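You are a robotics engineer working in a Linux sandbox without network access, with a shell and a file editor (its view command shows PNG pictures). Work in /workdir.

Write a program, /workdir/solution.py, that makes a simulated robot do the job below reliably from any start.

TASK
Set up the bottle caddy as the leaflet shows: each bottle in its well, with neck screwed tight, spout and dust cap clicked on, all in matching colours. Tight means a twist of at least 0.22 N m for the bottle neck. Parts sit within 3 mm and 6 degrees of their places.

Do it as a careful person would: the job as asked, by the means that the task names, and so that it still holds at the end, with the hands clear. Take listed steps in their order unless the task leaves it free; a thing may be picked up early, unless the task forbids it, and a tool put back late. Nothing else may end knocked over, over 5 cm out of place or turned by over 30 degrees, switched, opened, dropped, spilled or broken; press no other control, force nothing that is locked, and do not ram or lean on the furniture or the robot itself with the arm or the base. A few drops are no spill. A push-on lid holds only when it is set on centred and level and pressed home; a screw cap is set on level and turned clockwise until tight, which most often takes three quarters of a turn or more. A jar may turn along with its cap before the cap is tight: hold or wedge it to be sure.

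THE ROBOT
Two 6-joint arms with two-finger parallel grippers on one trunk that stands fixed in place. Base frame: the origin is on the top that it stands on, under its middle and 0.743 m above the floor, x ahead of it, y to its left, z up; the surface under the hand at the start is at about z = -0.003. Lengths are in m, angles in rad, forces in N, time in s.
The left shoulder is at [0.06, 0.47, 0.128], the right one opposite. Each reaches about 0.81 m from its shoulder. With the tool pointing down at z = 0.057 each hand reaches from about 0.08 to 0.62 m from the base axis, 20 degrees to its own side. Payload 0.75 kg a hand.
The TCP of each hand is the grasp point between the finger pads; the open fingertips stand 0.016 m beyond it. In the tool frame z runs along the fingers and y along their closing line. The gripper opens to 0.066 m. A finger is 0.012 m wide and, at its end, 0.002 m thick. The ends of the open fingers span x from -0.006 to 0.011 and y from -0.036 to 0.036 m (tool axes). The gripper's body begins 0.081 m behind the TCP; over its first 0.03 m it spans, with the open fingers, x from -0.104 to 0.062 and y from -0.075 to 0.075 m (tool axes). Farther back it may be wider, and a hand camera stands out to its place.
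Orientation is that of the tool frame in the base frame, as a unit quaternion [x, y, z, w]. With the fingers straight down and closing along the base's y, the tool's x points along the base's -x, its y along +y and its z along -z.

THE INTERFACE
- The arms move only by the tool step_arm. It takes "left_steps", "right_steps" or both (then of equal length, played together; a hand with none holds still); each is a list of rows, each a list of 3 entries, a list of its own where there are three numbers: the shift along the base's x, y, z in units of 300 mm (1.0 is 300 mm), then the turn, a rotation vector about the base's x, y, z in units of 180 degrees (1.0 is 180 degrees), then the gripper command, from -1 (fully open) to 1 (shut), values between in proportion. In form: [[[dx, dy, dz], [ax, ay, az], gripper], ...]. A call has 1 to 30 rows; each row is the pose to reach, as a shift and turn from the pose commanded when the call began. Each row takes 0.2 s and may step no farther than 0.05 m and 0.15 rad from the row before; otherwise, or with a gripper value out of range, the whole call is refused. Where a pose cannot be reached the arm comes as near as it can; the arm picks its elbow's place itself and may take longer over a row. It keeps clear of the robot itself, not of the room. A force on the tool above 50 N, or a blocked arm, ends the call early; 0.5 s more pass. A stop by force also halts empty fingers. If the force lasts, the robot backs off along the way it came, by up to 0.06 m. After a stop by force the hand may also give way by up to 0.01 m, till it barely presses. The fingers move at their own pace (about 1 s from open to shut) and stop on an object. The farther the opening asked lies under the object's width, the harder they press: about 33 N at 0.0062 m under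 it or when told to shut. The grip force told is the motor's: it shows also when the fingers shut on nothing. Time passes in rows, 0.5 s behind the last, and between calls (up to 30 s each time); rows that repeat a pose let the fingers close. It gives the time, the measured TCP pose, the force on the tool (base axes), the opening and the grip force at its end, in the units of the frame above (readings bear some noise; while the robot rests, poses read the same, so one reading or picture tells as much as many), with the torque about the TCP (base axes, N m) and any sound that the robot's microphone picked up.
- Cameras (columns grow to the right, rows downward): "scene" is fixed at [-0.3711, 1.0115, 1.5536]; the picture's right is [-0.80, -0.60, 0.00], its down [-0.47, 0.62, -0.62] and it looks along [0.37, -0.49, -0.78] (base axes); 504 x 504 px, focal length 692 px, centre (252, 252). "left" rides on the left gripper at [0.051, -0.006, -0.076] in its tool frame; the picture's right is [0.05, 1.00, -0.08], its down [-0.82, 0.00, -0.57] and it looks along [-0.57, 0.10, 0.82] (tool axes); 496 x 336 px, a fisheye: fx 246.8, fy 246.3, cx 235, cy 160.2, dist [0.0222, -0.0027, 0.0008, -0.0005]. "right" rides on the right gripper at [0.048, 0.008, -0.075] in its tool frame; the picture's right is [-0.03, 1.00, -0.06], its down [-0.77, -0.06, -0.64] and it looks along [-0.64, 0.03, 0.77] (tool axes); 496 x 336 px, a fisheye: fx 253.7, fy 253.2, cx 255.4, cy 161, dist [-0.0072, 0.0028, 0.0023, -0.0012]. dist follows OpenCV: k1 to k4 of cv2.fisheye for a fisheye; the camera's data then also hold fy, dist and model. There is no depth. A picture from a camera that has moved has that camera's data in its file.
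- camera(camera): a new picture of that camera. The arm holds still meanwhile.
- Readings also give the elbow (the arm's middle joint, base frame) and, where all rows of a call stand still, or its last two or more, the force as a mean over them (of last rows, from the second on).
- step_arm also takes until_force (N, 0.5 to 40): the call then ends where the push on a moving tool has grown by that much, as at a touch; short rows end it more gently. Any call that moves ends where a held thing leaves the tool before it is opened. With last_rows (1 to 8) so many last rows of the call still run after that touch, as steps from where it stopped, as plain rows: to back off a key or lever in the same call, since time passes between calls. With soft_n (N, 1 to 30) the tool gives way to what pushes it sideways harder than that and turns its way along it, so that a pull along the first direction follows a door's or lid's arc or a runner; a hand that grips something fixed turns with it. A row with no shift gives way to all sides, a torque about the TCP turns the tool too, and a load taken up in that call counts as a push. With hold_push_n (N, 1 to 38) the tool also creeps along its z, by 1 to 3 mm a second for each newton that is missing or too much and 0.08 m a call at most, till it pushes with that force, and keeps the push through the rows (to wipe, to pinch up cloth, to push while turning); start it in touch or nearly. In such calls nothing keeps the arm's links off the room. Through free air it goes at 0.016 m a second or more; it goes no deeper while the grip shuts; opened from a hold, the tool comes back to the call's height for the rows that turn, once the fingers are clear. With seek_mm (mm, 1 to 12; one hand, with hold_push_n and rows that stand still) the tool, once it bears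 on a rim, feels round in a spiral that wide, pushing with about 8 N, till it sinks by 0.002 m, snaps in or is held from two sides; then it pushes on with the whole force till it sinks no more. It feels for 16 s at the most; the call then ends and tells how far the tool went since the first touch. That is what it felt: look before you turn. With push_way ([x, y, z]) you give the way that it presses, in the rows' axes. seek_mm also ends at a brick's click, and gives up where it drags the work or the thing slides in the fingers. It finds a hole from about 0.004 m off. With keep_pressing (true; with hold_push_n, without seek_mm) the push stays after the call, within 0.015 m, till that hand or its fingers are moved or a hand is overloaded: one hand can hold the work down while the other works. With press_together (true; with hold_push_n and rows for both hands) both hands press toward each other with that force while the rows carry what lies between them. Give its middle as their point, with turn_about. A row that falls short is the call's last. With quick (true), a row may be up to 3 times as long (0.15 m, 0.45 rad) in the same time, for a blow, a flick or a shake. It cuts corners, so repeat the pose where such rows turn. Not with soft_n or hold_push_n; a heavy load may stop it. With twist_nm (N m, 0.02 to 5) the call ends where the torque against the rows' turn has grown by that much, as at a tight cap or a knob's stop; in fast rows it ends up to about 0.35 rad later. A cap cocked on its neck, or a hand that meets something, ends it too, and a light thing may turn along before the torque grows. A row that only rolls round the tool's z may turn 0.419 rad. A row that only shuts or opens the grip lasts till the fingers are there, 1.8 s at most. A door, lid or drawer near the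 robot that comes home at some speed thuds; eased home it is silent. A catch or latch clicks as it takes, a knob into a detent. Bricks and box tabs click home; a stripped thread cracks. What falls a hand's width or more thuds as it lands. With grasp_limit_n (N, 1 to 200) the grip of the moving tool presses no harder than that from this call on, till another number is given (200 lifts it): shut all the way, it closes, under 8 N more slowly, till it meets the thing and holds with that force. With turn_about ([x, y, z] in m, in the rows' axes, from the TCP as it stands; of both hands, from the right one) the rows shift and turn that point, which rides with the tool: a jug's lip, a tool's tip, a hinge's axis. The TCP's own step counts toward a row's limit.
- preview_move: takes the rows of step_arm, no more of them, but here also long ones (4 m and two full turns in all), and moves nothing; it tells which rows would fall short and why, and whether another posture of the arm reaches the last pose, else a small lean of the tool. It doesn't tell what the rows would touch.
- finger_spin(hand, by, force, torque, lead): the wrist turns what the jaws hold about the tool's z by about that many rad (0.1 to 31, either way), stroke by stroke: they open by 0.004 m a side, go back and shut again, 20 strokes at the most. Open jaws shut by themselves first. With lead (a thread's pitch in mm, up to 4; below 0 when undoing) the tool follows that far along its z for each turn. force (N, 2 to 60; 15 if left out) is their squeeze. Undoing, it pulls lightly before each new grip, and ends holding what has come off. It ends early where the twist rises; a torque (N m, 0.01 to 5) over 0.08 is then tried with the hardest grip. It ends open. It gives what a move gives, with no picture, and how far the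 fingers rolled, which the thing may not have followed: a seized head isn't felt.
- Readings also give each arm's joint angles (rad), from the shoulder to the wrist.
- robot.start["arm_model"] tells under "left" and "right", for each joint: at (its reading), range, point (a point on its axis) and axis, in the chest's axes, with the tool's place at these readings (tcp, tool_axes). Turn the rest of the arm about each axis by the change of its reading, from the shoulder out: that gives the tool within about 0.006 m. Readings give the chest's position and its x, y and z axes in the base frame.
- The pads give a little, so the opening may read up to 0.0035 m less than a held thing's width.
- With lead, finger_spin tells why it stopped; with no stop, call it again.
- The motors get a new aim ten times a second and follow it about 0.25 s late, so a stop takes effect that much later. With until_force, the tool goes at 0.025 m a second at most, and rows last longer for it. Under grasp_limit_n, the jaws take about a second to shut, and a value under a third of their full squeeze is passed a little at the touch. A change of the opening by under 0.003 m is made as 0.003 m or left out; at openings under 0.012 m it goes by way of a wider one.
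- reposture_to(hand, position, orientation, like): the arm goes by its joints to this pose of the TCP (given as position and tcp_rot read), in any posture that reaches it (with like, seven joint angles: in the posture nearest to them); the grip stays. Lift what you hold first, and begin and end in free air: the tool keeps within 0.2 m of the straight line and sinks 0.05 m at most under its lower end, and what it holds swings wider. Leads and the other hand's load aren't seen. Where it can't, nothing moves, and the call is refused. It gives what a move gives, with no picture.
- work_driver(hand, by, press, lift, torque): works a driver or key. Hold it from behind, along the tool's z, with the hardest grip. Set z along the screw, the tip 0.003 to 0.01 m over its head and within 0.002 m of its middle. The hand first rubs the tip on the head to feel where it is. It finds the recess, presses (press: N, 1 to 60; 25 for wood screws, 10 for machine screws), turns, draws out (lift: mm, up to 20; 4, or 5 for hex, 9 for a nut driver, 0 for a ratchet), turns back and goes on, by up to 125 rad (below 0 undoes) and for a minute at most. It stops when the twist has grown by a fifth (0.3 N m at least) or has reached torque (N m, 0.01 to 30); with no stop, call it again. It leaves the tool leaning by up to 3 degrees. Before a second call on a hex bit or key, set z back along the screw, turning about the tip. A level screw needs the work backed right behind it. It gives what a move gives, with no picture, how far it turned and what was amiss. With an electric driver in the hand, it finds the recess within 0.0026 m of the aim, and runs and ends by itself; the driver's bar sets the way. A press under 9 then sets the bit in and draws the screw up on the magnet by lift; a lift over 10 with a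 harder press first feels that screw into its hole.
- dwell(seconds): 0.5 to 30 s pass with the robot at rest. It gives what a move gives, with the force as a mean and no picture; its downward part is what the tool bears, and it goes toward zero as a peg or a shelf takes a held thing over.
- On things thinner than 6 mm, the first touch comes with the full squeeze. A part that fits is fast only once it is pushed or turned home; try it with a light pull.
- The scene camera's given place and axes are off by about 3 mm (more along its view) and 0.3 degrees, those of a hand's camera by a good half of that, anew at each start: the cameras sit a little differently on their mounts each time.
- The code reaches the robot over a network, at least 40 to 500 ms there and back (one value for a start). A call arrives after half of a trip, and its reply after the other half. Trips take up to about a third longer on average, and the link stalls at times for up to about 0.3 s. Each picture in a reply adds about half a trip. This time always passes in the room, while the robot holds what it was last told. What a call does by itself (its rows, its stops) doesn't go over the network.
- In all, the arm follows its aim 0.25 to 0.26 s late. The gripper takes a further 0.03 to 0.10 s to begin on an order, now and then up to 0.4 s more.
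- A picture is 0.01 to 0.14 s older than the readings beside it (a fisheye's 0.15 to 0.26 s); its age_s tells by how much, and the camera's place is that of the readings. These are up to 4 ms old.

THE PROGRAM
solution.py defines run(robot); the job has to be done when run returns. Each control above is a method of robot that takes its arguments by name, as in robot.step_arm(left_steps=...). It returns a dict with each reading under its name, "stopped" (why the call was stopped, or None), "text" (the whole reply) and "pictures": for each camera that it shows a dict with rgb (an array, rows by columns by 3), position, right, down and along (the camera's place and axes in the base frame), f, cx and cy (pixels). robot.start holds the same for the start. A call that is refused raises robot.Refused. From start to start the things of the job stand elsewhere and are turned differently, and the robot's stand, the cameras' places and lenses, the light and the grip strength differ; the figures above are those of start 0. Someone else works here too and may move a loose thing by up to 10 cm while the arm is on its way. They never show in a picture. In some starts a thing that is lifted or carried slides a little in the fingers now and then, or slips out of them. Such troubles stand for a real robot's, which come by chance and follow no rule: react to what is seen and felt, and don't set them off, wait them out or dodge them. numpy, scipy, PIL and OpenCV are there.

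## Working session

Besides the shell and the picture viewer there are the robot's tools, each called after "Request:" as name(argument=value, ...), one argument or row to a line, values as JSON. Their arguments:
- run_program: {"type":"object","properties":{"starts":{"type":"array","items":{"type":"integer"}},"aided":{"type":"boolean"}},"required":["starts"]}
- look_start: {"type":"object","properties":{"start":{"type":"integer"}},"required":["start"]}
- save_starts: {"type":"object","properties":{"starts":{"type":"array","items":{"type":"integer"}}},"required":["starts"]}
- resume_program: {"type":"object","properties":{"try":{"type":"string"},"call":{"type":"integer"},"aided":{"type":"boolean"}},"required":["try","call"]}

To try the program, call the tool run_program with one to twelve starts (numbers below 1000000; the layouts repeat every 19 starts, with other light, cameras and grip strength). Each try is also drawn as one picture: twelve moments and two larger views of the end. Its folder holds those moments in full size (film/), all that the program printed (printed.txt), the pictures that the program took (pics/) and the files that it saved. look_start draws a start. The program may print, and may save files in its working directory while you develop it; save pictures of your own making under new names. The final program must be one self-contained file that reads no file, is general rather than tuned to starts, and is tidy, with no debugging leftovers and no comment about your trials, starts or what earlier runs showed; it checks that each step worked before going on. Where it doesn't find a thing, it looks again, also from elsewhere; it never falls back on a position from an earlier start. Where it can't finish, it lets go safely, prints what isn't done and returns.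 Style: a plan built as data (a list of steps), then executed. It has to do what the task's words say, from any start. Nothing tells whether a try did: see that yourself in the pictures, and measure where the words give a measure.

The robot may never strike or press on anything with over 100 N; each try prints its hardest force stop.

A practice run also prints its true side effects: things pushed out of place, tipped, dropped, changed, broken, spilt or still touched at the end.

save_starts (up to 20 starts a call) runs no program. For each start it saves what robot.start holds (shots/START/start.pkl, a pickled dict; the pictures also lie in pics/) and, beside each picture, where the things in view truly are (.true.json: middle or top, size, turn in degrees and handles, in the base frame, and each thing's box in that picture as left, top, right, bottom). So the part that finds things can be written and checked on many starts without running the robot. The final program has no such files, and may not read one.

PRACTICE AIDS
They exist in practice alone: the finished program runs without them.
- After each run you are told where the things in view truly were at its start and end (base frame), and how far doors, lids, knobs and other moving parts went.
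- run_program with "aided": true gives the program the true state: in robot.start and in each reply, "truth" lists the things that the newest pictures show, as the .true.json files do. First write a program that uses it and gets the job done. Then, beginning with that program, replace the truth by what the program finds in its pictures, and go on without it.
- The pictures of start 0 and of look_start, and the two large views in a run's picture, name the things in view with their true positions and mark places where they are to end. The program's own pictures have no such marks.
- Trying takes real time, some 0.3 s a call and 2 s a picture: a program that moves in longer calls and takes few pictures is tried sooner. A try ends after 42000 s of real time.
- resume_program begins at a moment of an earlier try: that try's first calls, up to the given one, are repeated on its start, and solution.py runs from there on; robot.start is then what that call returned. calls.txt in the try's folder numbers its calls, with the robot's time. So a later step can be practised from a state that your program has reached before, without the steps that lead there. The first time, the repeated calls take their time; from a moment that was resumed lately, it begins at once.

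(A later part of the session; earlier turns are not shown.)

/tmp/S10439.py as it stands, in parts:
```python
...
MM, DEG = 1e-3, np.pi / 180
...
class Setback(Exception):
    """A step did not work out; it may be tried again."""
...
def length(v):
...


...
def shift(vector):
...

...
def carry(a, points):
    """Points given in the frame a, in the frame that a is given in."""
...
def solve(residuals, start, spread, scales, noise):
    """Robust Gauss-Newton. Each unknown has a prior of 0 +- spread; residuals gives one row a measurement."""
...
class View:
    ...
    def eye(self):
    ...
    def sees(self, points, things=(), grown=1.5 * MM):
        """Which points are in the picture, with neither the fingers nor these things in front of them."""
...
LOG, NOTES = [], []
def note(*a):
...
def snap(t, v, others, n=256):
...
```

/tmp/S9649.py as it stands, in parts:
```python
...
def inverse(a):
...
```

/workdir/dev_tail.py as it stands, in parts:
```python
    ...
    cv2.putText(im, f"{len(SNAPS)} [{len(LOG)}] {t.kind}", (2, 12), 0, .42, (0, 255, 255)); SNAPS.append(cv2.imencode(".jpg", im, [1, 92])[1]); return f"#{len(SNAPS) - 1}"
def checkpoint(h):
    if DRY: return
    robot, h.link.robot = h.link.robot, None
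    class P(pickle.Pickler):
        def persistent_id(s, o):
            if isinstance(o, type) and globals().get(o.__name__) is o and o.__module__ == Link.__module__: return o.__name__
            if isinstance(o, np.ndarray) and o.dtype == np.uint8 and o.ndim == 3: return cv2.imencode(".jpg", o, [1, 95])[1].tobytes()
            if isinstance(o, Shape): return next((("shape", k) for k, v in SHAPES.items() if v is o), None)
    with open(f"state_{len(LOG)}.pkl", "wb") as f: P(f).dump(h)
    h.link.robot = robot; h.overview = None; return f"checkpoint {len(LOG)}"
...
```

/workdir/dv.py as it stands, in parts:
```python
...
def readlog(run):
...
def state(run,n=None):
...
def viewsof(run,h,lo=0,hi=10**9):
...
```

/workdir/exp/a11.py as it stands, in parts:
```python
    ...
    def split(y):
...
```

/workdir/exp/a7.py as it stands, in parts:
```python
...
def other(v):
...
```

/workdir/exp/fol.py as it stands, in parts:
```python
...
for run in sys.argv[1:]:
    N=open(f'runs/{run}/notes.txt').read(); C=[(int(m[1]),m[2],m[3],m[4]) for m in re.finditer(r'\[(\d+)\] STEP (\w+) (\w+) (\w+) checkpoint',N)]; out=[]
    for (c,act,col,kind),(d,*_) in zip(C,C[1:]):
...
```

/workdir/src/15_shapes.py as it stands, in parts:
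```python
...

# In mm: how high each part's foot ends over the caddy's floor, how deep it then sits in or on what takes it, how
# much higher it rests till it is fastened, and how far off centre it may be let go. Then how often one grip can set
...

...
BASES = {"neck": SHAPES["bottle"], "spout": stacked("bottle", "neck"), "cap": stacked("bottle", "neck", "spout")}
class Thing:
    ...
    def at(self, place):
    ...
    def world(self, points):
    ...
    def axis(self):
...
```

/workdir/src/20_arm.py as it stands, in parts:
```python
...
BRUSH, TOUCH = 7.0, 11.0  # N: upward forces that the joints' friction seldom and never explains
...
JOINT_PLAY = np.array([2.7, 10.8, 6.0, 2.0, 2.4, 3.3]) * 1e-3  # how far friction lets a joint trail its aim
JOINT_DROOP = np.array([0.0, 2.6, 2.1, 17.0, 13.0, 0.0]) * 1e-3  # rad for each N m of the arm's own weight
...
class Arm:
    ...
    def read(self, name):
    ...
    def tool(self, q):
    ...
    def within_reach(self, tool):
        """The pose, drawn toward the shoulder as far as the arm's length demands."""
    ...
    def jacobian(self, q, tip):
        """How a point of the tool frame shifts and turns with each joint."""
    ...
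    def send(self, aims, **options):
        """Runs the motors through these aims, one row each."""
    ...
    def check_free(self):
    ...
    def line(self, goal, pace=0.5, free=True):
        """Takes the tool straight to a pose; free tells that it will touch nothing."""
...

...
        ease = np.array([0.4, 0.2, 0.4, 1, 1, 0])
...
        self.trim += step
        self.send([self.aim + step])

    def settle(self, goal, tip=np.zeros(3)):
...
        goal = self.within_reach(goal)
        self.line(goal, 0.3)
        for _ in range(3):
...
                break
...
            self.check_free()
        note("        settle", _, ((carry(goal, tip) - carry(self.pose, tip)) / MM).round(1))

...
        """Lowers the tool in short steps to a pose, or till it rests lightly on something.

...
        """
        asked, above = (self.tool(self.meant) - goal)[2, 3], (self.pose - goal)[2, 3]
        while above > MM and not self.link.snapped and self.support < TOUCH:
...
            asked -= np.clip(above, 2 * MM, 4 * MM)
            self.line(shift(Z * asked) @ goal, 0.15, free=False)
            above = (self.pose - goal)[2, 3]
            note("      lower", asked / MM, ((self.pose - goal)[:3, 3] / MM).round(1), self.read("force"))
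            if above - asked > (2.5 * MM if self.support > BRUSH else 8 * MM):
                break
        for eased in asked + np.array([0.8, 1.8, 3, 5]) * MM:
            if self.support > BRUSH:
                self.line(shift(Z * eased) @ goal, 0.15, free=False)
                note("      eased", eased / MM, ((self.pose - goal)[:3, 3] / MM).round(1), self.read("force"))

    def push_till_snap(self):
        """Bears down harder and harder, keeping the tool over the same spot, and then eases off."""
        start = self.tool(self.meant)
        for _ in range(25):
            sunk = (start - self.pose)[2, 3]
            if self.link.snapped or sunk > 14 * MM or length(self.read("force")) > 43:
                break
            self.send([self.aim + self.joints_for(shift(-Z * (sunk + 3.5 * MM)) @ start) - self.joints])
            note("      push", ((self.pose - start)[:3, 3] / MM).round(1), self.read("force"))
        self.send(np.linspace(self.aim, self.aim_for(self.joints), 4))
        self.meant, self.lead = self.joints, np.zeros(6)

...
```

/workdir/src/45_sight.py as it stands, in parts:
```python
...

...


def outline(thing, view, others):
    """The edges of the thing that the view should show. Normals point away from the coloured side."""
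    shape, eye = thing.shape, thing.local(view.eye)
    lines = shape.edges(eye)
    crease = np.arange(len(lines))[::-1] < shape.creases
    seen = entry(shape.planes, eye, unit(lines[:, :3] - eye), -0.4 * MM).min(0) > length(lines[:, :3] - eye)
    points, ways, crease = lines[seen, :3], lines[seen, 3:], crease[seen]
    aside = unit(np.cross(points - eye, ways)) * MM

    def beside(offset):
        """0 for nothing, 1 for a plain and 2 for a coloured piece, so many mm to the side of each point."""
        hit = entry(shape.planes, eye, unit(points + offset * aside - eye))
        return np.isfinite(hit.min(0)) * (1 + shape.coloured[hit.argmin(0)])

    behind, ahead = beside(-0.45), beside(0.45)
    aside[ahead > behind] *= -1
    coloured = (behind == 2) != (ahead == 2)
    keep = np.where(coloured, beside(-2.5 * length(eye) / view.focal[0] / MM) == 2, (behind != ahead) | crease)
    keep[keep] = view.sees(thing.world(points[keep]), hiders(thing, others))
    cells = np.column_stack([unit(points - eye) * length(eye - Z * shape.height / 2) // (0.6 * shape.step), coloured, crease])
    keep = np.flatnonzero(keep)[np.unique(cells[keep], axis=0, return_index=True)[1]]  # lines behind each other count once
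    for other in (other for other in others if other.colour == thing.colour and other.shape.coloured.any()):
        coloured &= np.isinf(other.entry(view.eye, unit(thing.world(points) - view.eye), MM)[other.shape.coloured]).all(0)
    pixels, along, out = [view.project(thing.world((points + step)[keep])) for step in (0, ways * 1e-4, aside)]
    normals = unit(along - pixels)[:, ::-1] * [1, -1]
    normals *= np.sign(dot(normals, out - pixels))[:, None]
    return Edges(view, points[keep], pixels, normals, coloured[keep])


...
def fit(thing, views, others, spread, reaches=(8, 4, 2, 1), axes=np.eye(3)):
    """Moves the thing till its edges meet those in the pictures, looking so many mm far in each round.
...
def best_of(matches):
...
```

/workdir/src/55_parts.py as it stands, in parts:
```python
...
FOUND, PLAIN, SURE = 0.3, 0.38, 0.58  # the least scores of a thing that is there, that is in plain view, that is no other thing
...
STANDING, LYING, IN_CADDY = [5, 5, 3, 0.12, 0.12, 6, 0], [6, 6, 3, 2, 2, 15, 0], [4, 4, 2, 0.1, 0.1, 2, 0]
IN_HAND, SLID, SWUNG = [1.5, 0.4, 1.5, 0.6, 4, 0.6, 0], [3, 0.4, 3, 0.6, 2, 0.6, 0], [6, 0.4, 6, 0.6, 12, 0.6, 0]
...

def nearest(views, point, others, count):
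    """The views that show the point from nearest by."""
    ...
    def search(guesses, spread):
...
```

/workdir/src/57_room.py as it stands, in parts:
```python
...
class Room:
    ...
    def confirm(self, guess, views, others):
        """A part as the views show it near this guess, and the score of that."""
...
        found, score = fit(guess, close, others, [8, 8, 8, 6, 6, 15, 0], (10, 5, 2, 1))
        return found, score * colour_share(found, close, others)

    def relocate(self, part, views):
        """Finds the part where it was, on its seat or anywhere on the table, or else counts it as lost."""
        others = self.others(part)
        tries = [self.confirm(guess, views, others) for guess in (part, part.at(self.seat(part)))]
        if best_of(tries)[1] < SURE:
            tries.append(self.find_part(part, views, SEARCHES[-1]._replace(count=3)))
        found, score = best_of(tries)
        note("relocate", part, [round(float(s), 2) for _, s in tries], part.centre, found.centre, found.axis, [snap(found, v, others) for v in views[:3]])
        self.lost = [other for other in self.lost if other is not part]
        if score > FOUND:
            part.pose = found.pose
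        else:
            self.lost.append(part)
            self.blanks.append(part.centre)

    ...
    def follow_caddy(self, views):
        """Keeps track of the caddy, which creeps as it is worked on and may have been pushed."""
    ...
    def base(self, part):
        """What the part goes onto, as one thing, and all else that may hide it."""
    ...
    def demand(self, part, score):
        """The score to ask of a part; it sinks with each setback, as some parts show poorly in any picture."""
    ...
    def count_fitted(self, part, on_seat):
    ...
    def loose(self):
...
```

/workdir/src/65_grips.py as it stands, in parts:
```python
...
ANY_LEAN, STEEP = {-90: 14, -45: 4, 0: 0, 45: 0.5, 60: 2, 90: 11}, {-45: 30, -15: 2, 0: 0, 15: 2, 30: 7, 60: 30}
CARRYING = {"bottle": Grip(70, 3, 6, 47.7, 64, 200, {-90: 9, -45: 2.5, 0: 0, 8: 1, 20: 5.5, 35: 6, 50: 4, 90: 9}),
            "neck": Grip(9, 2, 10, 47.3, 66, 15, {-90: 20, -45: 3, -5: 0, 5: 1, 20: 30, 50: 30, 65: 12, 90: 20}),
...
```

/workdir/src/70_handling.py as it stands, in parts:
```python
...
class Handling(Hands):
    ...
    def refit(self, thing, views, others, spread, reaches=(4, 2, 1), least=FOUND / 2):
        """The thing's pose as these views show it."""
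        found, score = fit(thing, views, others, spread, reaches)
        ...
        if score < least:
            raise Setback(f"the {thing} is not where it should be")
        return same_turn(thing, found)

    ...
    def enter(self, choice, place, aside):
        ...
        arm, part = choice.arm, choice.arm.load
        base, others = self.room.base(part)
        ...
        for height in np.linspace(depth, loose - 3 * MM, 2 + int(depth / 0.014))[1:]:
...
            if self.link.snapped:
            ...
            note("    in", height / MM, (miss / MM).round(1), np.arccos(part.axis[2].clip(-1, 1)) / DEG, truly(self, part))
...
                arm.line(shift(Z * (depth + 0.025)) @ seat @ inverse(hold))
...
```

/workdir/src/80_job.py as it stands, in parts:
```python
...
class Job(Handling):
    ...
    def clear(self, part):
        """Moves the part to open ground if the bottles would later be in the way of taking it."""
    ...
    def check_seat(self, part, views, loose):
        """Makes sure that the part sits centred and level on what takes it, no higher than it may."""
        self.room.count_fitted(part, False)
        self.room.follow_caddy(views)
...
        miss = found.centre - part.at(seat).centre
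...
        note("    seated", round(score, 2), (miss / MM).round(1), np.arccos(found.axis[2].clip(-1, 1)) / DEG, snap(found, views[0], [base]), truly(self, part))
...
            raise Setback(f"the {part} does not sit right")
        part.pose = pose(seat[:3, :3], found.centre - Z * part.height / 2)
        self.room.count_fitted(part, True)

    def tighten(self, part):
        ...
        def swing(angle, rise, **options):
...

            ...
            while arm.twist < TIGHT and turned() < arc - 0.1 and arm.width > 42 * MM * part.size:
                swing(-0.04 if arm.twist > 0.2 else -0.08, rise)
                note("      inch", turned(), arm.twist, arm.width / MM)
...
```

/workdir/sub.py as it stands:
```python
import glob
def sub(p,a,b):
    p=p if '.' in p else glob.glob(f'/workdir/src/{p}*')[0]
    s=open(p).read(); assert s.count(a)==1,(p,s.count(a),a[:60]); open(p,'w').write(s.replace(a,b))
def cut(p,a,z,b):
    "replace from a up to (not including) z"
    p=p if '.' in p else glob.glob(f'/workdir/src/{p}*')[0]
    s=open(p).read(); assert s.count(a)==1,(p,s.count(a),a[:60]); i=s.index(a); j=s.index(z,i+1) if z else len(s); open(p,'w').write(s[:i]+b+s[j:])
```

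View /workdir/v/a.png

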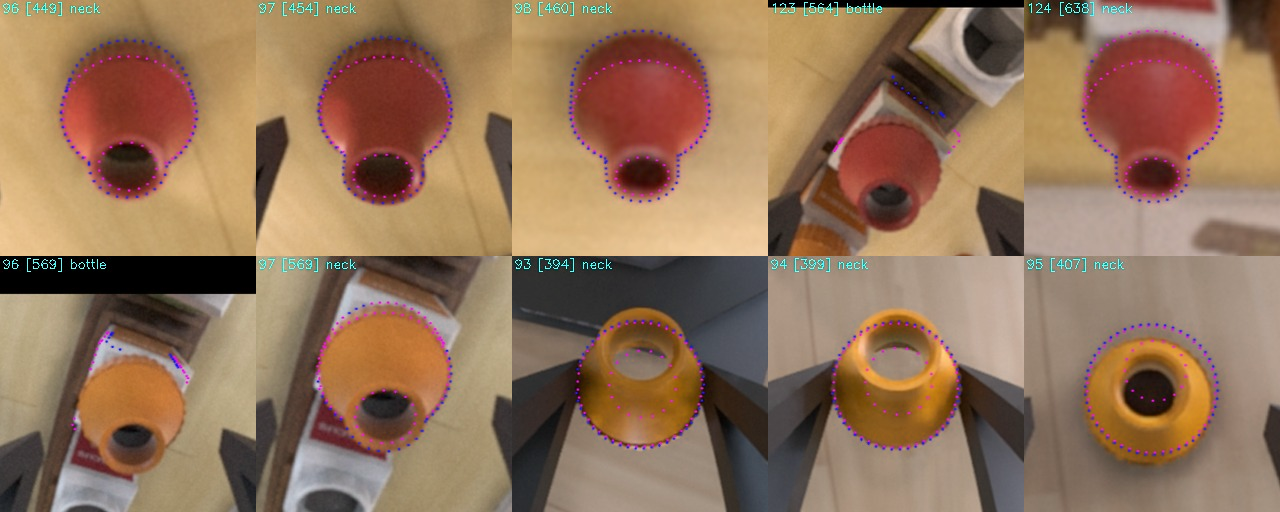

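```bash
cd /workdir && cat > /tmp/e.py <<'EOF'
from sub import *
sub('45','def outline(thing, view, others):','''def hiders(thing, others):
    """Those of the others that can hide the thing. A cap is not hidden by the spout that sticks in it."""
    return [other for other in others if thing.kind != "cap" or other.colour != thing.colour]


def outline(thing, view, others):''')
sub('45','view.sees(thing.world(points[keep]), others)','view.sees(thing.world(points[keep]), hiders(thing, others))')
sub('57','close = nearest(views, guess.centre, others, 5)','close = nearest(views, guess.centre, hiders(guess, others), 5)')
cut('20','    def settle(self, goal','            asked -= np.clip(above','''    def mend(self, miss, tip):
        """Moves a point of the tool frame by about this much, with the joints that have least play."""
        ease = np.array([0.4, 0.2, 0.4, 1, 1, 0])
        rates = self.jacobian(self.joints, tip)[:3] * ease * LEVEL_FIRST[:, None]
        wanted = 0.8 * miss.clip(-2.5 * MM, 2.5 * MM) * LEVEL_FIRST
        step = ease * (rates.T @ np.linalg.solve(rates @ rates.T + 1e-3 * np.eye(3), wanted))
        self.trim += step
        self.send([self.aim + step])

    def settle(self, goal, tip=np.zeros(3)):
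        """Goes to a nearby pose, then works off what is left at the tip."""
        goal = self.within_reach(goal)
        self.line(goal, 0.3)
        for _ in range(3):
            miss = carry(goal, tip) - carry(self.pose, tip)
            if length(miss * LEVEL_FIRST) < 0.9 * MM:
                break
            self.mend(miss, tip)
            self.check_free()
        note("        settle", _, ((carry(goal, tip) - carry(self.pose, tip)) / MM).round(1))

    def lower(self, goal, guided=np.inf):
        """Lowers the tool in short steps to a pose, or till it rests lightly on something.

        Down to the height over that pose from which the load is guided, its drift to the side is worked off.
        """
        asked, above = (self.tool(self.meant) - goal)[2, 3], (self.pose - goal)[2, 3]
        while above > MM and not self.link.snapped and self.support < TOUCH:
            for _ in range(2 if above > guided and self.support < BRUSH else 0):
                drift = ((self.pose - goal) @ self.hold)[:3, 3] * [1, 1, 0]
                if length(drift) > 1.2 * MM:
                    self.mend(-drift, self.hold[:3, 3])
                    note("      drift", (drift / MM).round(1), (((self.pose - goal) @ self.hold)[:3, 3] / MM).round(1))
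''')
sub('20','''JOINT_PLAY = np''','''LEVEL_FIRST = np.array([1, 1, 0.45])  # how much a miss along x, y and z counts
JOINT_PLAY = np''')
sub('20','length(self.read("force")) > 40','length(self.read("force")) > 43')
sub('15','''much higher it rests till it is fastened. Then how often one grip can set it on without its working loose.
Seat = namedtuple("Seat", "height depth loose tries")
SEATS = {"bottle": Seat(0, 24.3, 0, 10), "neck": Seat(95, 11.4, 5, 4), "spout": Seat(129.2, 12, 1.4, 4),
         "cap": Seat(153, 29.8, 1.4, 1), "jigger": Seat(0, 11, 0, 10)}''','''much higher it rests till it is fastened, and how far off centre it may be let go. Then how often one grip can set
# it on without its working loose.
Seat = namedtuple("Seat", "height depth loose play tries")
SEATS = {"bottle": Seat(0, 24.3, 0, 6, 10), "neck": Seat(95, 11.4, 5, 3, 4), "spout": Seat(129.2, 12, 1.4, 6, 4),
         "cap": Seat(153, 29.8, 1.4, 6, 1), "jigger": Seat(0, 11, 0, 6, 10)}''')
sub('15','what takes it, and how\n','what takes it, how\n')
sub('70','arm.lower(shift(Z * height) @ seat @ inverse(hold))','arm.lower(shift(Z * height) @ seat @ inverse(hold), depth - height - 1.5 * MM)')
sub('70','''            if not (height - 5 * MM < miss[2] < rest + min(0.62 * (depth - rest), 9 * MM) and length(miss[:2]) < 6 * MM):''','''            sunk = height - 5 * MM < miss[2] < rest + min(0.62 * (depth - rest), 9 * MM)
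            if not sunk or length(miss[:2]) > SEATS[part.kind].play * MM:''')
cut('80','        self.room.count_fitted(part, False)\n        base, others','        note("    seated"','''        self.room.count_fitted(part, False)
        self.room.follow_caddy(views)
        (base, others), seat = self.room.base(part), self.room.seat(part)
        guesses, around = [part, part.at(shift(Z * loose) @ seat)], [base, *(thing for thing in others if thing is not part)]
        found, score = best_of(fit(guess, views, around, SET_ON, (9, 5, 2, 1)) for guess in guesses)
        guesses = [base, base.at(shift((found.centre - base.centre) * [1, 1, 0]) @ base.pose)]
        below, match = best_of(fit(guess, views, [found, *around[1:]], IN_CADDY, (6, 3, 1)) for guess in guesses[:1 + (part.kind in BASES)])
        seat = below.pose @ inverse(base.pose) @ seat
        miss = found.centre - part.at(seat).centre
        note("    below", round(match, 2), ((below.centre - base.centre) / MM).round(1), snap(below, views[0], [found]))
''')
sub('80','if (score < PLAIN or length(miss[:2]) > 4.5 * MM or abs(miss[2] - loose / 2) > loose / 2 + 4.5 * MM\n                or found.axis[2] < np.cos(9 * DEG)):','if (score < PLAIN or match < FOUND / 2 or length(miss[:2]) > 4.5 * MM or found.axis[2] < np.cos(9 * DEG)\n                or abs(miss[2] - loose / 2) > loose / 2 + 4.5 * MM):')
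sub('80','''        self.room.follow_caddy(views)
        self.room.count_fitted(part, True)''','''        self.room.count_fitted(part, True)''')
sub('55','RELEASED = [2, 9, 2, 4, 2, 2, 0]','RELEASED, SET_ON = [2, 9, 2, 4, 2, 2, 0], [4, 4, 5, 2, 2, 3, 0]')
EOF
PYTHONPATH=. python3 /tmp/e.py && python3 build.py && grep -h " inch " runs/03[12]*/notes.txt runs/029*/notes.txt | awk '{print $4}' | sort -g | tail -5; grep -h "seated" runs/03[12]*/notes.txt | awk '{print $3}' | sort -g | head -12 | tr '\n' ' '
```

```text
2028 lines
0.6938
0.6958
0.7119
0.7572
0.8675
0.4 0.42 0.43 0.47 0.49 0.5 0.51 0.52 0.53 0.53 0.53 0.53 
```

```bash
cd /workdir && cat > /tmp/e.py <<'EOF'
from sub import *
sub('80','swing(-0.04 if arm.twist > 0.2 else -0.08, rise)','swing(-0.03 if arm.twist > 0.2 else -0.05, rise)')
sub('80','''if (score < PLAIN or match < FOUND / 2 or length(miss[:2]) > 4.5 * MM or found.axis[2] < np.cos(9 * DEG)
                or abs(miss[2] - loose / 2) > loose / 2 + 4.5 * MM):''','''if score < max(FOUND, self.room.demand(part, PLAIN)) or match < FOUND / 2:
            raise Setback(f"the {part} is not seen on its seat")
        if length(miss[:2]) > 4.5 * MM or abs(miss[2] - loose / 2) > loose / 2 + 4.5 * MM or found.axis[2] < np.cos(9 * DEG):''')
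EOF
PYTHONPATH=. python3 /tmp/e.py; cat > exp/seatre.py <<'EOF'
from dv import *
import re
S.ECHO=False; S.truly=lambda *a:''; S.snap=lambda *a:''
for run in sys.argv[1:]:
    N=open(f'runs/{run}/notes.txt').read().split('\n'); st,L=readlog(run)
    for i,l in enumerate(N):
        if 'STEP' in l and 'checkpoint' in l: cp=int(l.split()[-1]); act,col,kind=l.split()[2:5]
        single='seated' in l and ' 1 ' in N[i-1][:40] or 'SETBACK tighten' in l and 'not where' in l
        if single or 'relocate' in l and kind=='cap' and act=='click':
            k=int((N[i-1] if single else l)[1:].split(']')[0]); h=state(run,cp); part=h.room.parts[kind,col]
            for a in h.arms: a.load=None
            V=list(viewsof(run,h,k-(0 if single else 8),k).values())[-3:]; S.NOTES.clear()
            if act=='insert': part.pose=shift(Z*SEATS[kind].loose*MM)@h.room.seat(part)
            r=''
            try:
                if not single: h.room.count_fitted(part,False); h.room.relocate(part,V)
                h.check_seat(part,V,0 if act=='tighten' else SEATS[kind].loose*MM)
            except Setback as e: r=str(e)
            print(run[-2:],k,act[:3],col[0],kind,'|',' '.join(re.sub(r' +',' ',x[4:])[:44] for x in S.NOTES if re.search('below|seated|relocate',x)),'| old',re.sub(r' +',' ',l[l.index(']')+1:]).split('#')[0][8:36],r,flush=True)
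EOF
(./py exp/seatre.py 032_start34 032_start35 032_start36 > /tmp/a.txt 2>&1 & ./py exp/seatre.py 032_start37 032_start39 > /tmp/b.txt 2>&1; wait); cat /tmp/a.txt /tmp/b.txt
```

```text
34 216 ins g bottle |  below 0.62 [0.2 0.4 1. ]   seated 0.69 [-1.8 0.6 -0.7] 0.494  | old 0.67 [-1.8 0.7 -0. ] 0.3947  
34 268 ins o bottle |  below 0.64 [0. 0.2 0.4]   seated 0.79 [-0.2 -0.4 1. ] 0.5156  | old 0.8 [-0.1 -0.3 1.1] 0.4661  
34 339 ins r bottle |  below 0.49 [ 0. -0.2 -0.6]   seated 0.78 [ 0.2 -0.4 2. ] 0.5429  | old 0.78 [ 0.3 -0.4 2. ] 0.5555  
34 384 ins y bottle |  below 0.39 [-0. 0. -0.7]   seated 0.76 [-0.7 1.3 1.8] 0.3489  | old 0.76 [-1. 1.3 1.8] 0.3413  
34 431 ins g neck |  below 0.83 [-1.2 1.9 0.4]   seated 0.78 [-0.7 -0.9 3.5] 1.006  | old 0.81 [-0.7 -0.9 3.4] 1.224  
34 482 tig g neck |  below 0.5 [-1.4 -0.2 0.2]   seated 0.71 [ 0.3 -0.2 0.1] 1.279  | old 0.72 [ 0.2 -0.2 0.1] 1.367  
34 528 ins o neck |  below 0.85 [ 0.5 -0.8 1.2]   seated 0.73 [-0.3 -0.3 3.5] 1.547  | old 0.74 [-0.3 -0.2 3.5] 1.207  
34 579 tig o neck |  below 0.75 [0.6 0. 0.9]   seated 0.7 [-0.4 0.1 -0.8] 1.005  | old 0.68 [-0.4 0. -0.9] 0.9357  
34 623 ins r neck |  below 0.72 [0.1 2.7 0.8]   seated 0.64 [-0.3 -0.7 4.6] 1.224  | old 0.62 [-0.3 -0.6 4.4] 1.063  
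34 677 tig r neck |  below 0.76 [-0.2 -0.2 1.2]   seated 0.77 [ 0.3 0.2 -0.6] 0.8864  | old 0.77 [ 0.3 0.2 -0.6] 0.8555  
34 715 ins y neck |  below 0.82 [-0.4 -0.7 0.8]   seated 0.63 [-0.4 -0.6 4.7] 1.264  | old 0.62 [-0.4 -0.5 4.5] 1.22  
34 765 tig y neck |  below 0.71 [0. 1.2 0.1]   seated 0.63 [-0.1 -0.3 0.3] 0.8815  | old 0.65 [-0.2 -0.1 -0.2] 0.926  
34 812 ins g spout |  below 0.68 [-0.2 0. -0.6]   seated 0.64 [-0.8 0. 1.8] 0.757  | old 0.63 [-0.7 0.1 1.6] 1.236  
34 917 ins o spout |  below 0.64 [-0.5 -0.7 1.9]   seated 0.64 [ 0.2 0.1 -0.4] 0.9581  | old 0.63 [ 1.2 0.2 -2. ] 1.437  
34 989 ins r spout |  below 0.68 [-1.3 0.7 -1. ]   seated 0.53 [ 0.2 -0.2 1.6] 1.064  | old 0.52 [-0. -0.1 1.7] 1.563  
34 1066 ins y spout |  below 0.75 [0.4 0. 0.6]   seated 0.71 [-0.7 -0.9 3. ] 0.9475  | old 0.72 [-0.7 -1. 3.2] 0.9006  
34 1173 ins g cap |  below 0.8 [ 1.3 -0.9 -0.8]   seated 0.76 [-0.3 -0.1 0.5] 1.067  | old 0.81 [-0. 0. 0.2] 1.055  
34 1272 ins o cap |  below 0.75 [ 2.9 -0. -1.2]   seated 0.79 [-0. -0.1 1.4] 0.5286  | old 0.84 [ 0.1 -0.1 1.2] 0.608  
34 1352 ins r cap |  below 0.77 [ 1. -0.4 -0.6]   seated 0.79 [-0.5 -0.1 1.4] 0.6706  | old 0.83 [-0.1 -0.3 1.1] 0.7104  
34 1401 cli r cap | relocate red cap [0.81, 0.81] [0.3036 0. 0.1  below 0.82 [-0.3 -0.8 0.6]   seated 0.83 [-0.2 -0.3 -0. ] 1.26  | old e red cap [0.0, 0.0, 0.0] [0 
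34 1448 ins y cap |  below 0.77 [ 1.7 -0.7 0.7]   seated 0.78 [ 0.1 -0.2 0.5] 0.4734  | old 0.82 [-0.2 -0.3 0.8] 0.8177  
34 2275 ins c jigger |  below 0.49 [-0.1 -0.1 0.4]   seated 0.78 [ 0.9 0.3 -2.3] 0.9907  | old 0.78 [ 1.1 0.1 -2.1] 1.067  
35 120 ins g bottle |  below 0.52 [ 0. -0.1 0.3]   seated 0.62 [-1.1 0.2 -1.6] 1.558  | old 0.73 [-0.9 0.5 0.6] 1.126  
35 168 ins o bottle |  below 0.7 [0.1 0.1 0.5]   seated 0.79 [-0.6 -0.2 0.3] 0.3546  | old 0.79 [-0.6 -0.2 0.3] 0.3483  
35 222 ins r bottle |  below 0.56 [-0. -0. -0.2]   seated 0.8 [-0.7 -0.1 -0.2] 0.4542  | old 0.79 [-0.7 -0.1 -0.5] 0.3575 
35 262 ins y bottle |  below 0.4 [-0.1 0.1 -0.5]   seated 0.76 [-0.8 -0.2 1.3] 0.6372  | old 0.76 [-0.8 -0.1 1.2] 0.5689  
35 309 ins g neck |  below 0.81 [ 0.2 -0.1 1. ]   seated 0.7 [-0.7 0.7 4.1] 0.7636  | old 0.7 [-0.7 0.6 4.1] 0.843  
35 354 tig g neck |  below 0.83 [-1. -0.1 -0.3]   seated 0.76 [-0.5 -0.8 0.9] 1.575  | old 0.77 [-0.5 -0.7 0.8] 1.542  
35 395 ins o neck |  below 0.79 [-0.6 -0.6 1.1]   seated 0.72 [-0.4 -0.8 4. ] 1.99  | old 0.73 [-0.4 -0.8 4. ] 1.971  
35 443 tig o neck |  below 0.66 [-0.9 -0.6 0.7]   seated 0.75 [-0.8 -0.1 0.1] 1.982  | old 0.77 [-0.8 -0.1 -0. ] 1.911  
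35 516 ins r neck |  below 0.36 [-0.9 2.3 1.4]   seated 0.49 [-0.4 0.3 3. ] 1.051  | old 0.55 [-0.4 0.6 2.9] 0.7468  
35 564 tig r neck |  below 0.09 [ 0.8 8.8 -0.1]   seated 0.68 [-0.6 -1.6 1. ] 0.8662  | old  tighten red neck the red bo the red neck is not seen on its seat
35 672 ins y neck |  below 0.81 [0.3 0.8 2. ]   seated 0.48 [0.3 0.6 3. ] 1.352  | old 0.49 [0.3 0.6 3.1] 1.559  
35 715 tig y neck |  below 0.8 [ 0.3 -0.1 1.5]   seated 0.45 [-0.2 0. -1.3] 1.468  | old 0.47 [-0.2 0. -1.2] 1.568  
35 736 tig r neck |  below 0.27 [ 0.2 -0.6 1.4]   seated 0.51 [ 0.3 0.2 -1.2] 0.8291  | old 0.5 [ 0.2 0.1 -1. ] 0.6812  
35 781 ins g spout |  below 0.65 [ 0.8 0.7 -0.3]   seated 0.72 [0.3 0.2 1.3] 0.8792  | old 0.71 [0.4 0.2 1.2] 0.72  
35 857 ins o spout |  below 0.48 [ 0.4 -0.3 1.3]   seated 0.59 [0.5 0.4 1.2] 1.023  | old 0.61 [0.5 0.4 1.1] 1.401  
35 935 ins r spout |  below 0.42 [1.5 0.9 0.5]   seated 0.65 [ 0.2 -0.7 3.9] 0.5565  | old 0.63 [ 0.3 -0.6 3.8] 0.8721  
35 1025 ins y spout |  below 0.43 [0.3 0.8 0.9]   seated 0.44 [ 0.7 0.3 -0.7] 0.82  | old 0.43 [ 0.4 0.1 -0. ] 0.8667  
35 1150 ins o cap |  below 0.85 [ 0.2 -0.9 1.2]   seated 0.81 [ 0.6 0.4 -0.4] 0.2116  | old 0.82 [ 0.4 0.3 -0.7] 2.457  
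35 1223 ins r cap |  below 0.74 [1.1 0. 1.2]   seated 0.84 [ 1.2 0.3 -0.4] 0.7099  | old 0.86 [ 1.2 0.3 -0.3] 0.5659  
35 1328 ins y cap |  below 0.79 [-1.6 -9.3 1.8]   seated 0.67 [ 1.2 -0.6 -1.1] 0.398  | old 0.78 [ 0.8 -0.5 -0.6] 0.493  
35 1443 ins g cap |  below 0.88 [ 0.3 -0.2 1. ]   seated 0.82 [ 0.9 -0. 0.1] 0.188  | old 0.81 [ 0.6 -0.1 0.6] 0.3884  
35 1515 ins c jigger |  below 0.45 [ 0.1 -0.2 0.7]   seated 0.76 [ 1.4 1.6 -3.5] 0.3837  | old 0.76 [ 1.5 1.2 -3.2] 0.3957  
36 121 ins g bottle |  below 0.64 [0.1 0.1 0.2]   seated 0.77 [-0.4 -0. -1.9] 0.7907  | old 0.77 [-0.5 -0. -1.9] 0.787  
36 168 ins o bottle |  below 0.7 [0. 0.2 0.5]   seated 0.77 [-0.5 0.1 0.2] 0.684  | old 0.77 [-0.4 0.1 0.1] 0.6835  
36 224 ins r bottle |  below 0.51 [-0.1 -0.7 -0.3]   seated 0.77 [-0.3 -0.4 0.9] 0.6947  | old 0.77 [-0.3 -0.2 1.1] 0.6827  
36 276 ins y bottle |  below 0.49 [ 0.1 -0. -0.3]   seated 0.66 [-1.2 -0.3 -0.1] 0.4094  | old 0.72 [-1.1 -0.3 -0.2] 0.4349 
36 318 ins g neck |  below 0.72 [-1.5 -0.3 1.2]   seated 0.81 [0. 0.2 2.8] 2.015  | old 0.82 [-0. 0.2 2.9] 2.016  
36 356 tig g neck |  below 0.42 [-1.3 -0.2 0.7]   seated 0.71 [-0.1 -0.1 -1. ] 0.8286  | old 0.72 [-0.2 -0.2 -1. ] 0.8656 
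36 411 ins r neck |  below 0.68 [-0.3 -0.5 0.8]   seated 0.61 [-0.3 -0.4 3.9] 1.056  | old 0.62 [-0.2 -0.8 4.5] 1.586  
36 454 tig r neck |  below 0.75 [-0.6 0.3 0.6]   seated 0.68 [-0.4 0.3 -1.3] 1.056  | old 0.68 [-0.4 0.3 -1.3] 0.9427  
36 494 ins y neck |  below 0.85 [-0.5 -1.4 0.7]   seated 0.6 [-0.2 -0.7 4.6] 0.9287  | old 0.6 [-0.2 -0.9 4.9] 0.8471  
36 543 tig y neck |  below 0.76 [ 0.7 -0.6 0.9]   seated 0.74 [-0.3 0.1 -0.7] 1.099  | old 0.74 [-0.3 0.1 -0.7] 1.058  
36 590 ins o neck |  below 0.82 [-0.8 0.8 -0.3]   seated 0.74 [-0.7 -1.2 4.8] 1.678  | old 0.74 [-0.1 -0.4 3.7] 1.573  
36 633 tig o neck |  below 0.77 [-0.7 0.2 0.1]   seated 0.7 [-0.9 -0.1 -0.3] 1.124  | old 0.71 [-1. -0.1 -0.2] 1.207  
36 682 ins g spout |  below 0.71 [-0.4 -0. -0.1]   seated 0.74 [-0.2 -0.6 1.2] 0.1291  | old 0.73 [-0.2 -0.5 1.1] 0.1426  
36 758 ins o spout |  below 0.83 [-1.2 -0.5 1.1]   seated 0.7 [-0.5 0.1 0.5] 0.7025  | old 0.71 [-0.5 0. 0.7] 0.8087  
36 832 ins r spout |  below 0.72 [ 0.7 0.4 -0.1]   seated 0.74 [-0.5 -0.1 1.4] 0.5833  | old 0.74 [-0.5 -0.1 1.4] 0.4757  
36 933 ins y spout |  below 0.71 [-0.4 -0.3 -0.4]   seated 0.6 [-0.1 0.3 3.2] 0.4762  | old 0.59 [-0. 0.5 3. ] 0.6456  
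36 1040 ins g cap |  below 0.81 [-1.3 0. -1.7]   seated 0.76 [-0.4 0. 1.1] 0.9576  | old 0.84 [-1. -0.3 1.1] 3.368  
36 1138 ins o cap |  below 0.87 [-1.3 -0.3 -0.5]   seated 0.79 [-0.1 0.1 0.1] 0.8086  | old 0.81 [-0.3 0. 0.1] 1.526  
36 1242 ins y cap |  below 0.82 [-1.6 -0.2 0.6]   seated 0.8 [-0.5 -0.1 0.4] 0.6704  | old 0.81 [-0.5 -0.1 0.4] 0.84  
36 1333 ins r cap |  below 0.81 [-1.3 -0.3 -0.4]   seated 0.78 [-0.4 -0.2 -0. ] 0.5321  | old 0.82 [-0.6 -0.1 -0.1] 1.35  
36 1435 ins c jigger |  below 0.46 [ 0.7 -0.1 0.3]   seated 0.76 [ 0.1 -0.1 -2.7] 0.8139  | old 0.74 [ 0.3 0.5 -2.9] 0.07401 
37 120 ins g bottle |  below 0.33 [-0.7 0.1 -0.3]   seated 0.7 [-0. 1.7 -1.4] 0.7308  | old 0.71 [-0.2 0.9 -1.3] 0.7791  
37 164 ins o bottle |  below 0.39 [-0. -0. 0.4]   seated 0.76 [-0.3 -0.1 -0.8] 0.3672  | old 0.75 [-0.3 -0.1 -0.7] 0.3047 
37 214 ins r bottle |  below 0.51 [ 0. -0. -0.1]   seated 0.78 [ 0.7 -0.3 1. ] 0.5552  | old 0.77 [ 0.7 -0.3 1. ] 0.5603  
37 463 ins y bottle |  below 0.48 [-0. 0. -0.1]   seated 0.75 [1.7 2.6 0.2] 0.1234  | old 0.76 [ 1.7 2.6 -0.4] 0.3221  
37 517 ins o neck |  below 0.72 [ 1.2 2.6 -0.2]   seated 0.72 [ 0.7 -0.8 5.4] 1.583  | old 0.73 [ 0.7 -0.7 5.3] 1.576  
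37 569 tig o neck |  below 0.7 [1. 8.4 1. ]   seated 0.64 [ 0.3 0.7 -0.2] 1.466  | old 0.63 [1. 5.3 0.6] 0.961  
37 627 ins r neck |  below 0.66 [ 1.3 -0.3 -0. ]   seated 0.56 [ 0.6 -0.4 5.4] 1.304  | old 0.55 [ 0.5 -0.7 5.8] 1.42  
37 675 tig r neck |  below 0.42 [ 0.7 -0.7 1.1]   seated 0.58 [ 0.6 -0.2 -1.6] 1.026  | old 0.58 [ 0.6 -0.2 -1.6] 0.9403 
37 795 ins g neck |  below 0.73 [1.7 1. 0.5]   seated 0.78 [ 0.5 -0.6 4.1] 0.9804  | old 0.79 [ 0.8 -0.4 3.5] 1.023  
37 853 tig g neck |  below 0.68 [0.9 1.1 1.5]   seated 0.7 [ 0.2 0.1 -1.4] 1.013  | old 0.71 [ 0.2 0.2 -1.3] 1.018  
37 879 tig o neck |  below 0.71 [ 0.8 -0.2 0.4]   seated 0.56 [ 0.8 -0.1 -0.4] 1.046  | old 0.56 [ 0.8 -0.1 -0.4] 1.034  
37 1641 ins g spout |  below 0.75 [1.3 0.1 0.7]   seated 0.68 [ 1.3 -0.2 0.7] 0.9447  | old 0.7 [ 1.2 -0.3 0.6] 1.832  
37 1715 ins o spout |  below 0.8 [ 1. -0.1 1.8]   seated 0.74 [0.7 0. 0.5] 1.508  | old 0.7 [0.9 0.1 0.2] 1.878  
37 1957 ins r spout |  below 0.59 [2. 2. 0.4]   seated 0.63 [1.5 1.5 1.5] 0.9884  | old 0.63 [1.2 1.4 1.3] 0.6475  
37 2039 ins g cap |  below 0.63 [ 2.4 0.1 -1.3]   seated 0.77 [1.5 0.1 0.8] 0.6121  | old 0.85 [ 1.2 -0. 0.5] 2.842  
37 2115 ins o cap |  below 0.81 [1.5 0.3 0.5]   seated 0.71 [ 1.6 -0.1 0.4] 0.972  | old 0.72 [ 2.1 -0. 0.1] 0.6604  
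37 2198 ins r cap |  below 0.78 [2.2 0.4 0.7]   seated 0.75 [0.6 0.3 0.9] 1.192  | old 0.8 [ 1.6 -0. -0. ] 1.814  
37 2304 ins c jigger |  below 0.41 [ 0.3 -0.1 1.1]   seated 0.62 [ 1.3 -0.4 -4.2] 0.5096  | old 0.65 [ 1.3 -0.4 -4. ] 0.5214 
39 157 ins g bottle |  below 0.73 [-0. 0. 0.]   seated 0.82 [ 0.1 -0.1 0.4] 0.523  | old 0.81 [ 0.1 -0.1 0.4] 0.5141  
39 197 ins o bottle |  below 0.67 [-0. -0.1 -0.1]   seated 0.8 [-0.5 0.4 0.5] 0.5673  | old 0.8 [-0.5 0.4 0.5] 0.5452  
39 248 ins r bottle |  below 0.54 [ 0. 0.1 -2.1]   seated 0.79 [ 0.3 -0.7 2.2] 0.08979  | old 0.79 [ 0.4 -0.7 2.1] 0.06196 
39 300 ins y bottle |  below 0.3 [ 0.1 -0. -0.4]   seated 0.63 [-0.4 -0.7 -0.8] 0.1036  | old 0.63 [-0.3 0.2 -0.9] 0.1428  
39 339 ins g neck |  below 0.8 [0.1 0.5 1.1]   seated 0.71 [-0. -0.1 2.6] 0.4606  | old 0.72 [-0.2 -0.4 2.8] 0.3159  
39 379 tig g neck |  below 0.5 [-0.9 0. 0.4]   seated 0.79 [-0.3 -0.6 -0.5] 1.316  | old 0.8 [-0.2 -0.6 -0.7] 1.385  
39 460 ins r neck |  below 0.57 [ 0.3 -1.1 1. ]   seated 0.51 [-0.1 -0.4 3.9] 1.121  | old 0.51 [-0.1 -0.5 4.1] 1.081  
39 503 tig r neck |  below 0.75 [ 0.5 -0.3 2. ]   seated 0.73 [ 0.2 -0.1 -1.1] 1.588  | old 0.72 [ 0.3 -0.1 -0.8] 1.512  
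39 541 ins y neck |  below 0.82 [0.5 1.7 0.9]   seated 0.61 [-0.2 -0.5 4.9] 1.01  | old 0.62 [-0.1 -0.5 5.1] 1.117  
39 583 tig y neck |  below 0.73 [0.3 0.2 1. ]   seated 0.68 [0.2 0.1 0. ] 0.8448  | old 0.68 [ 0.2 0.3 -0.5] 0.8113  
39 625 ins o neck |  below 0.81 [-0.5 1.6 1. ]   seated 0.55 [0.2 0.4 2.1] 0.5623  | old 0.53 [0.1 0.2 2.7] 0.5531  
39 666 tig o neck |  below 0.78 [ 0.2 -0. 0.4]   seated 0.71 [-0.6 0. -1.1] 1.301  | old 0.7 [-0.6 0. -1.2] 1.278  
39 759 ins g spout |  below 0.64 [-0.1 -0.4 0.2]   seated 0.57 [0.4 0.7 1.8] 0.9209  | old 0.58 [0.4 0.7 2.1] 0.8773  
39 825 ins o spout |  below 0.82 [ 0.7 -0. 1. ]   seated 0.65 [-0.3 0.3 1.3] 1.185  | old 0.67 [-0.5 0.3 1.5] 0.8496  
39 907 ins r spout |  below 0.63 [-0.1 0.4 0.5]   seated 0.6 [-0. 0.1 0.7] 0.868  | old 0.6 [-0. 0.1 0.7] 0.9427  
39 986 ins y spout |  below 0.76 [-0.6 -0.1 0.7]   seated 0.52 [0.6 0.2 1.1] 1.194  | old 0.53 [ 1.2 -0.3 1.7] 1.85  
39 1060 ins g cap |  below 0.86 [ 0.3 0.4 -0.1]   seated 0.79 [0. 0.4 1.1] 1.097  | old 0.79 [0.3 0.7 1.2] 1.47  
39 1212 ins r cap |  below 0.85 [-0.4 4.6 -1. ]   seated 0.79 [-0.1 0. 0.2] 0.8783  | old 0.83 [-0.7 0.1 0.3] 2.821  
39 1296 ins y cap |  below 0.74 [-0.7 0.2 -0.9]   seated 0.73 [ 0.8 -1. 0.4] 0.7506  | old 0.82 [ 1.6 -1.9 -1.1] 0.8644 
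39 1311 cli y cap | relocate yellow cap [0.78, 0.78] [ 0.2927 -0  below 0.81 [ 1.4 0.3 -0.9]   seated 0.8 [ 0.8 -0.5 2. ] 5.961  | old e yellow cap [0.0, 0.0, 0.0] 
39 1358 ins o cap |  below 0.73 [ 0.1 -0.7 -0.8]   seated 0.7 [-0.1 0.3 1.3] 0.9129  | old 0.77 [-0.2 0.3 0.8] 1.83  
39 2155 ins c jigger |  below 0.42 [-0. -0. 0.]   seated 0.65 [ 0.7 -0.2 -1.9] 0.8236  | old 0.64 [ 0.5 -0.4 -1.4] 0.8204 
```

```bash
cd /workdir && python3 exp/ins2.py bottle 029 031 032 | awk '{print substr($4,2)}' | sort -g | uniq -c | tr '\n' ' '; python3 build.py; (timeout 550 ./py exp/dry.py 22 2>&1 | tail -2 & timeout 550 ./py exp/dry.py 27 2>&1 | tail -2; wait)
```

```text
      2 -30      15 -22       8 -15      12 -7     135 0      12 7      13 15      22 23       3 45 2029 lines
tighten yellow neck: the yellow neck does not sit right
22 undone 0 sim 2180 cpu 53 calls 779 pics 400 takes 25
tighten yellow neck: the yellow neck does not sit right
27 undone 0 sim 2280 cpu 56 calls 810 pics 418 takes 27
```

```bash
cd /workdir && cat > /tmp/e.py <<'EOF'
from sub import *
sub('65','{-90: 9, -45: 2.5, 0: 0, 8: 1,','{-90: 25, -45: 12, -30: 1.7, 0: 0, 8: 1,')
EOF
PYTHONPATH=. python3 /tmp/e.py; python3 build.py; df -h . | tail -1; du -sh runs
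```

```text
2029 lines
/dev/vda        252G  7.9G   74G  10% /
5.1G	runs
```

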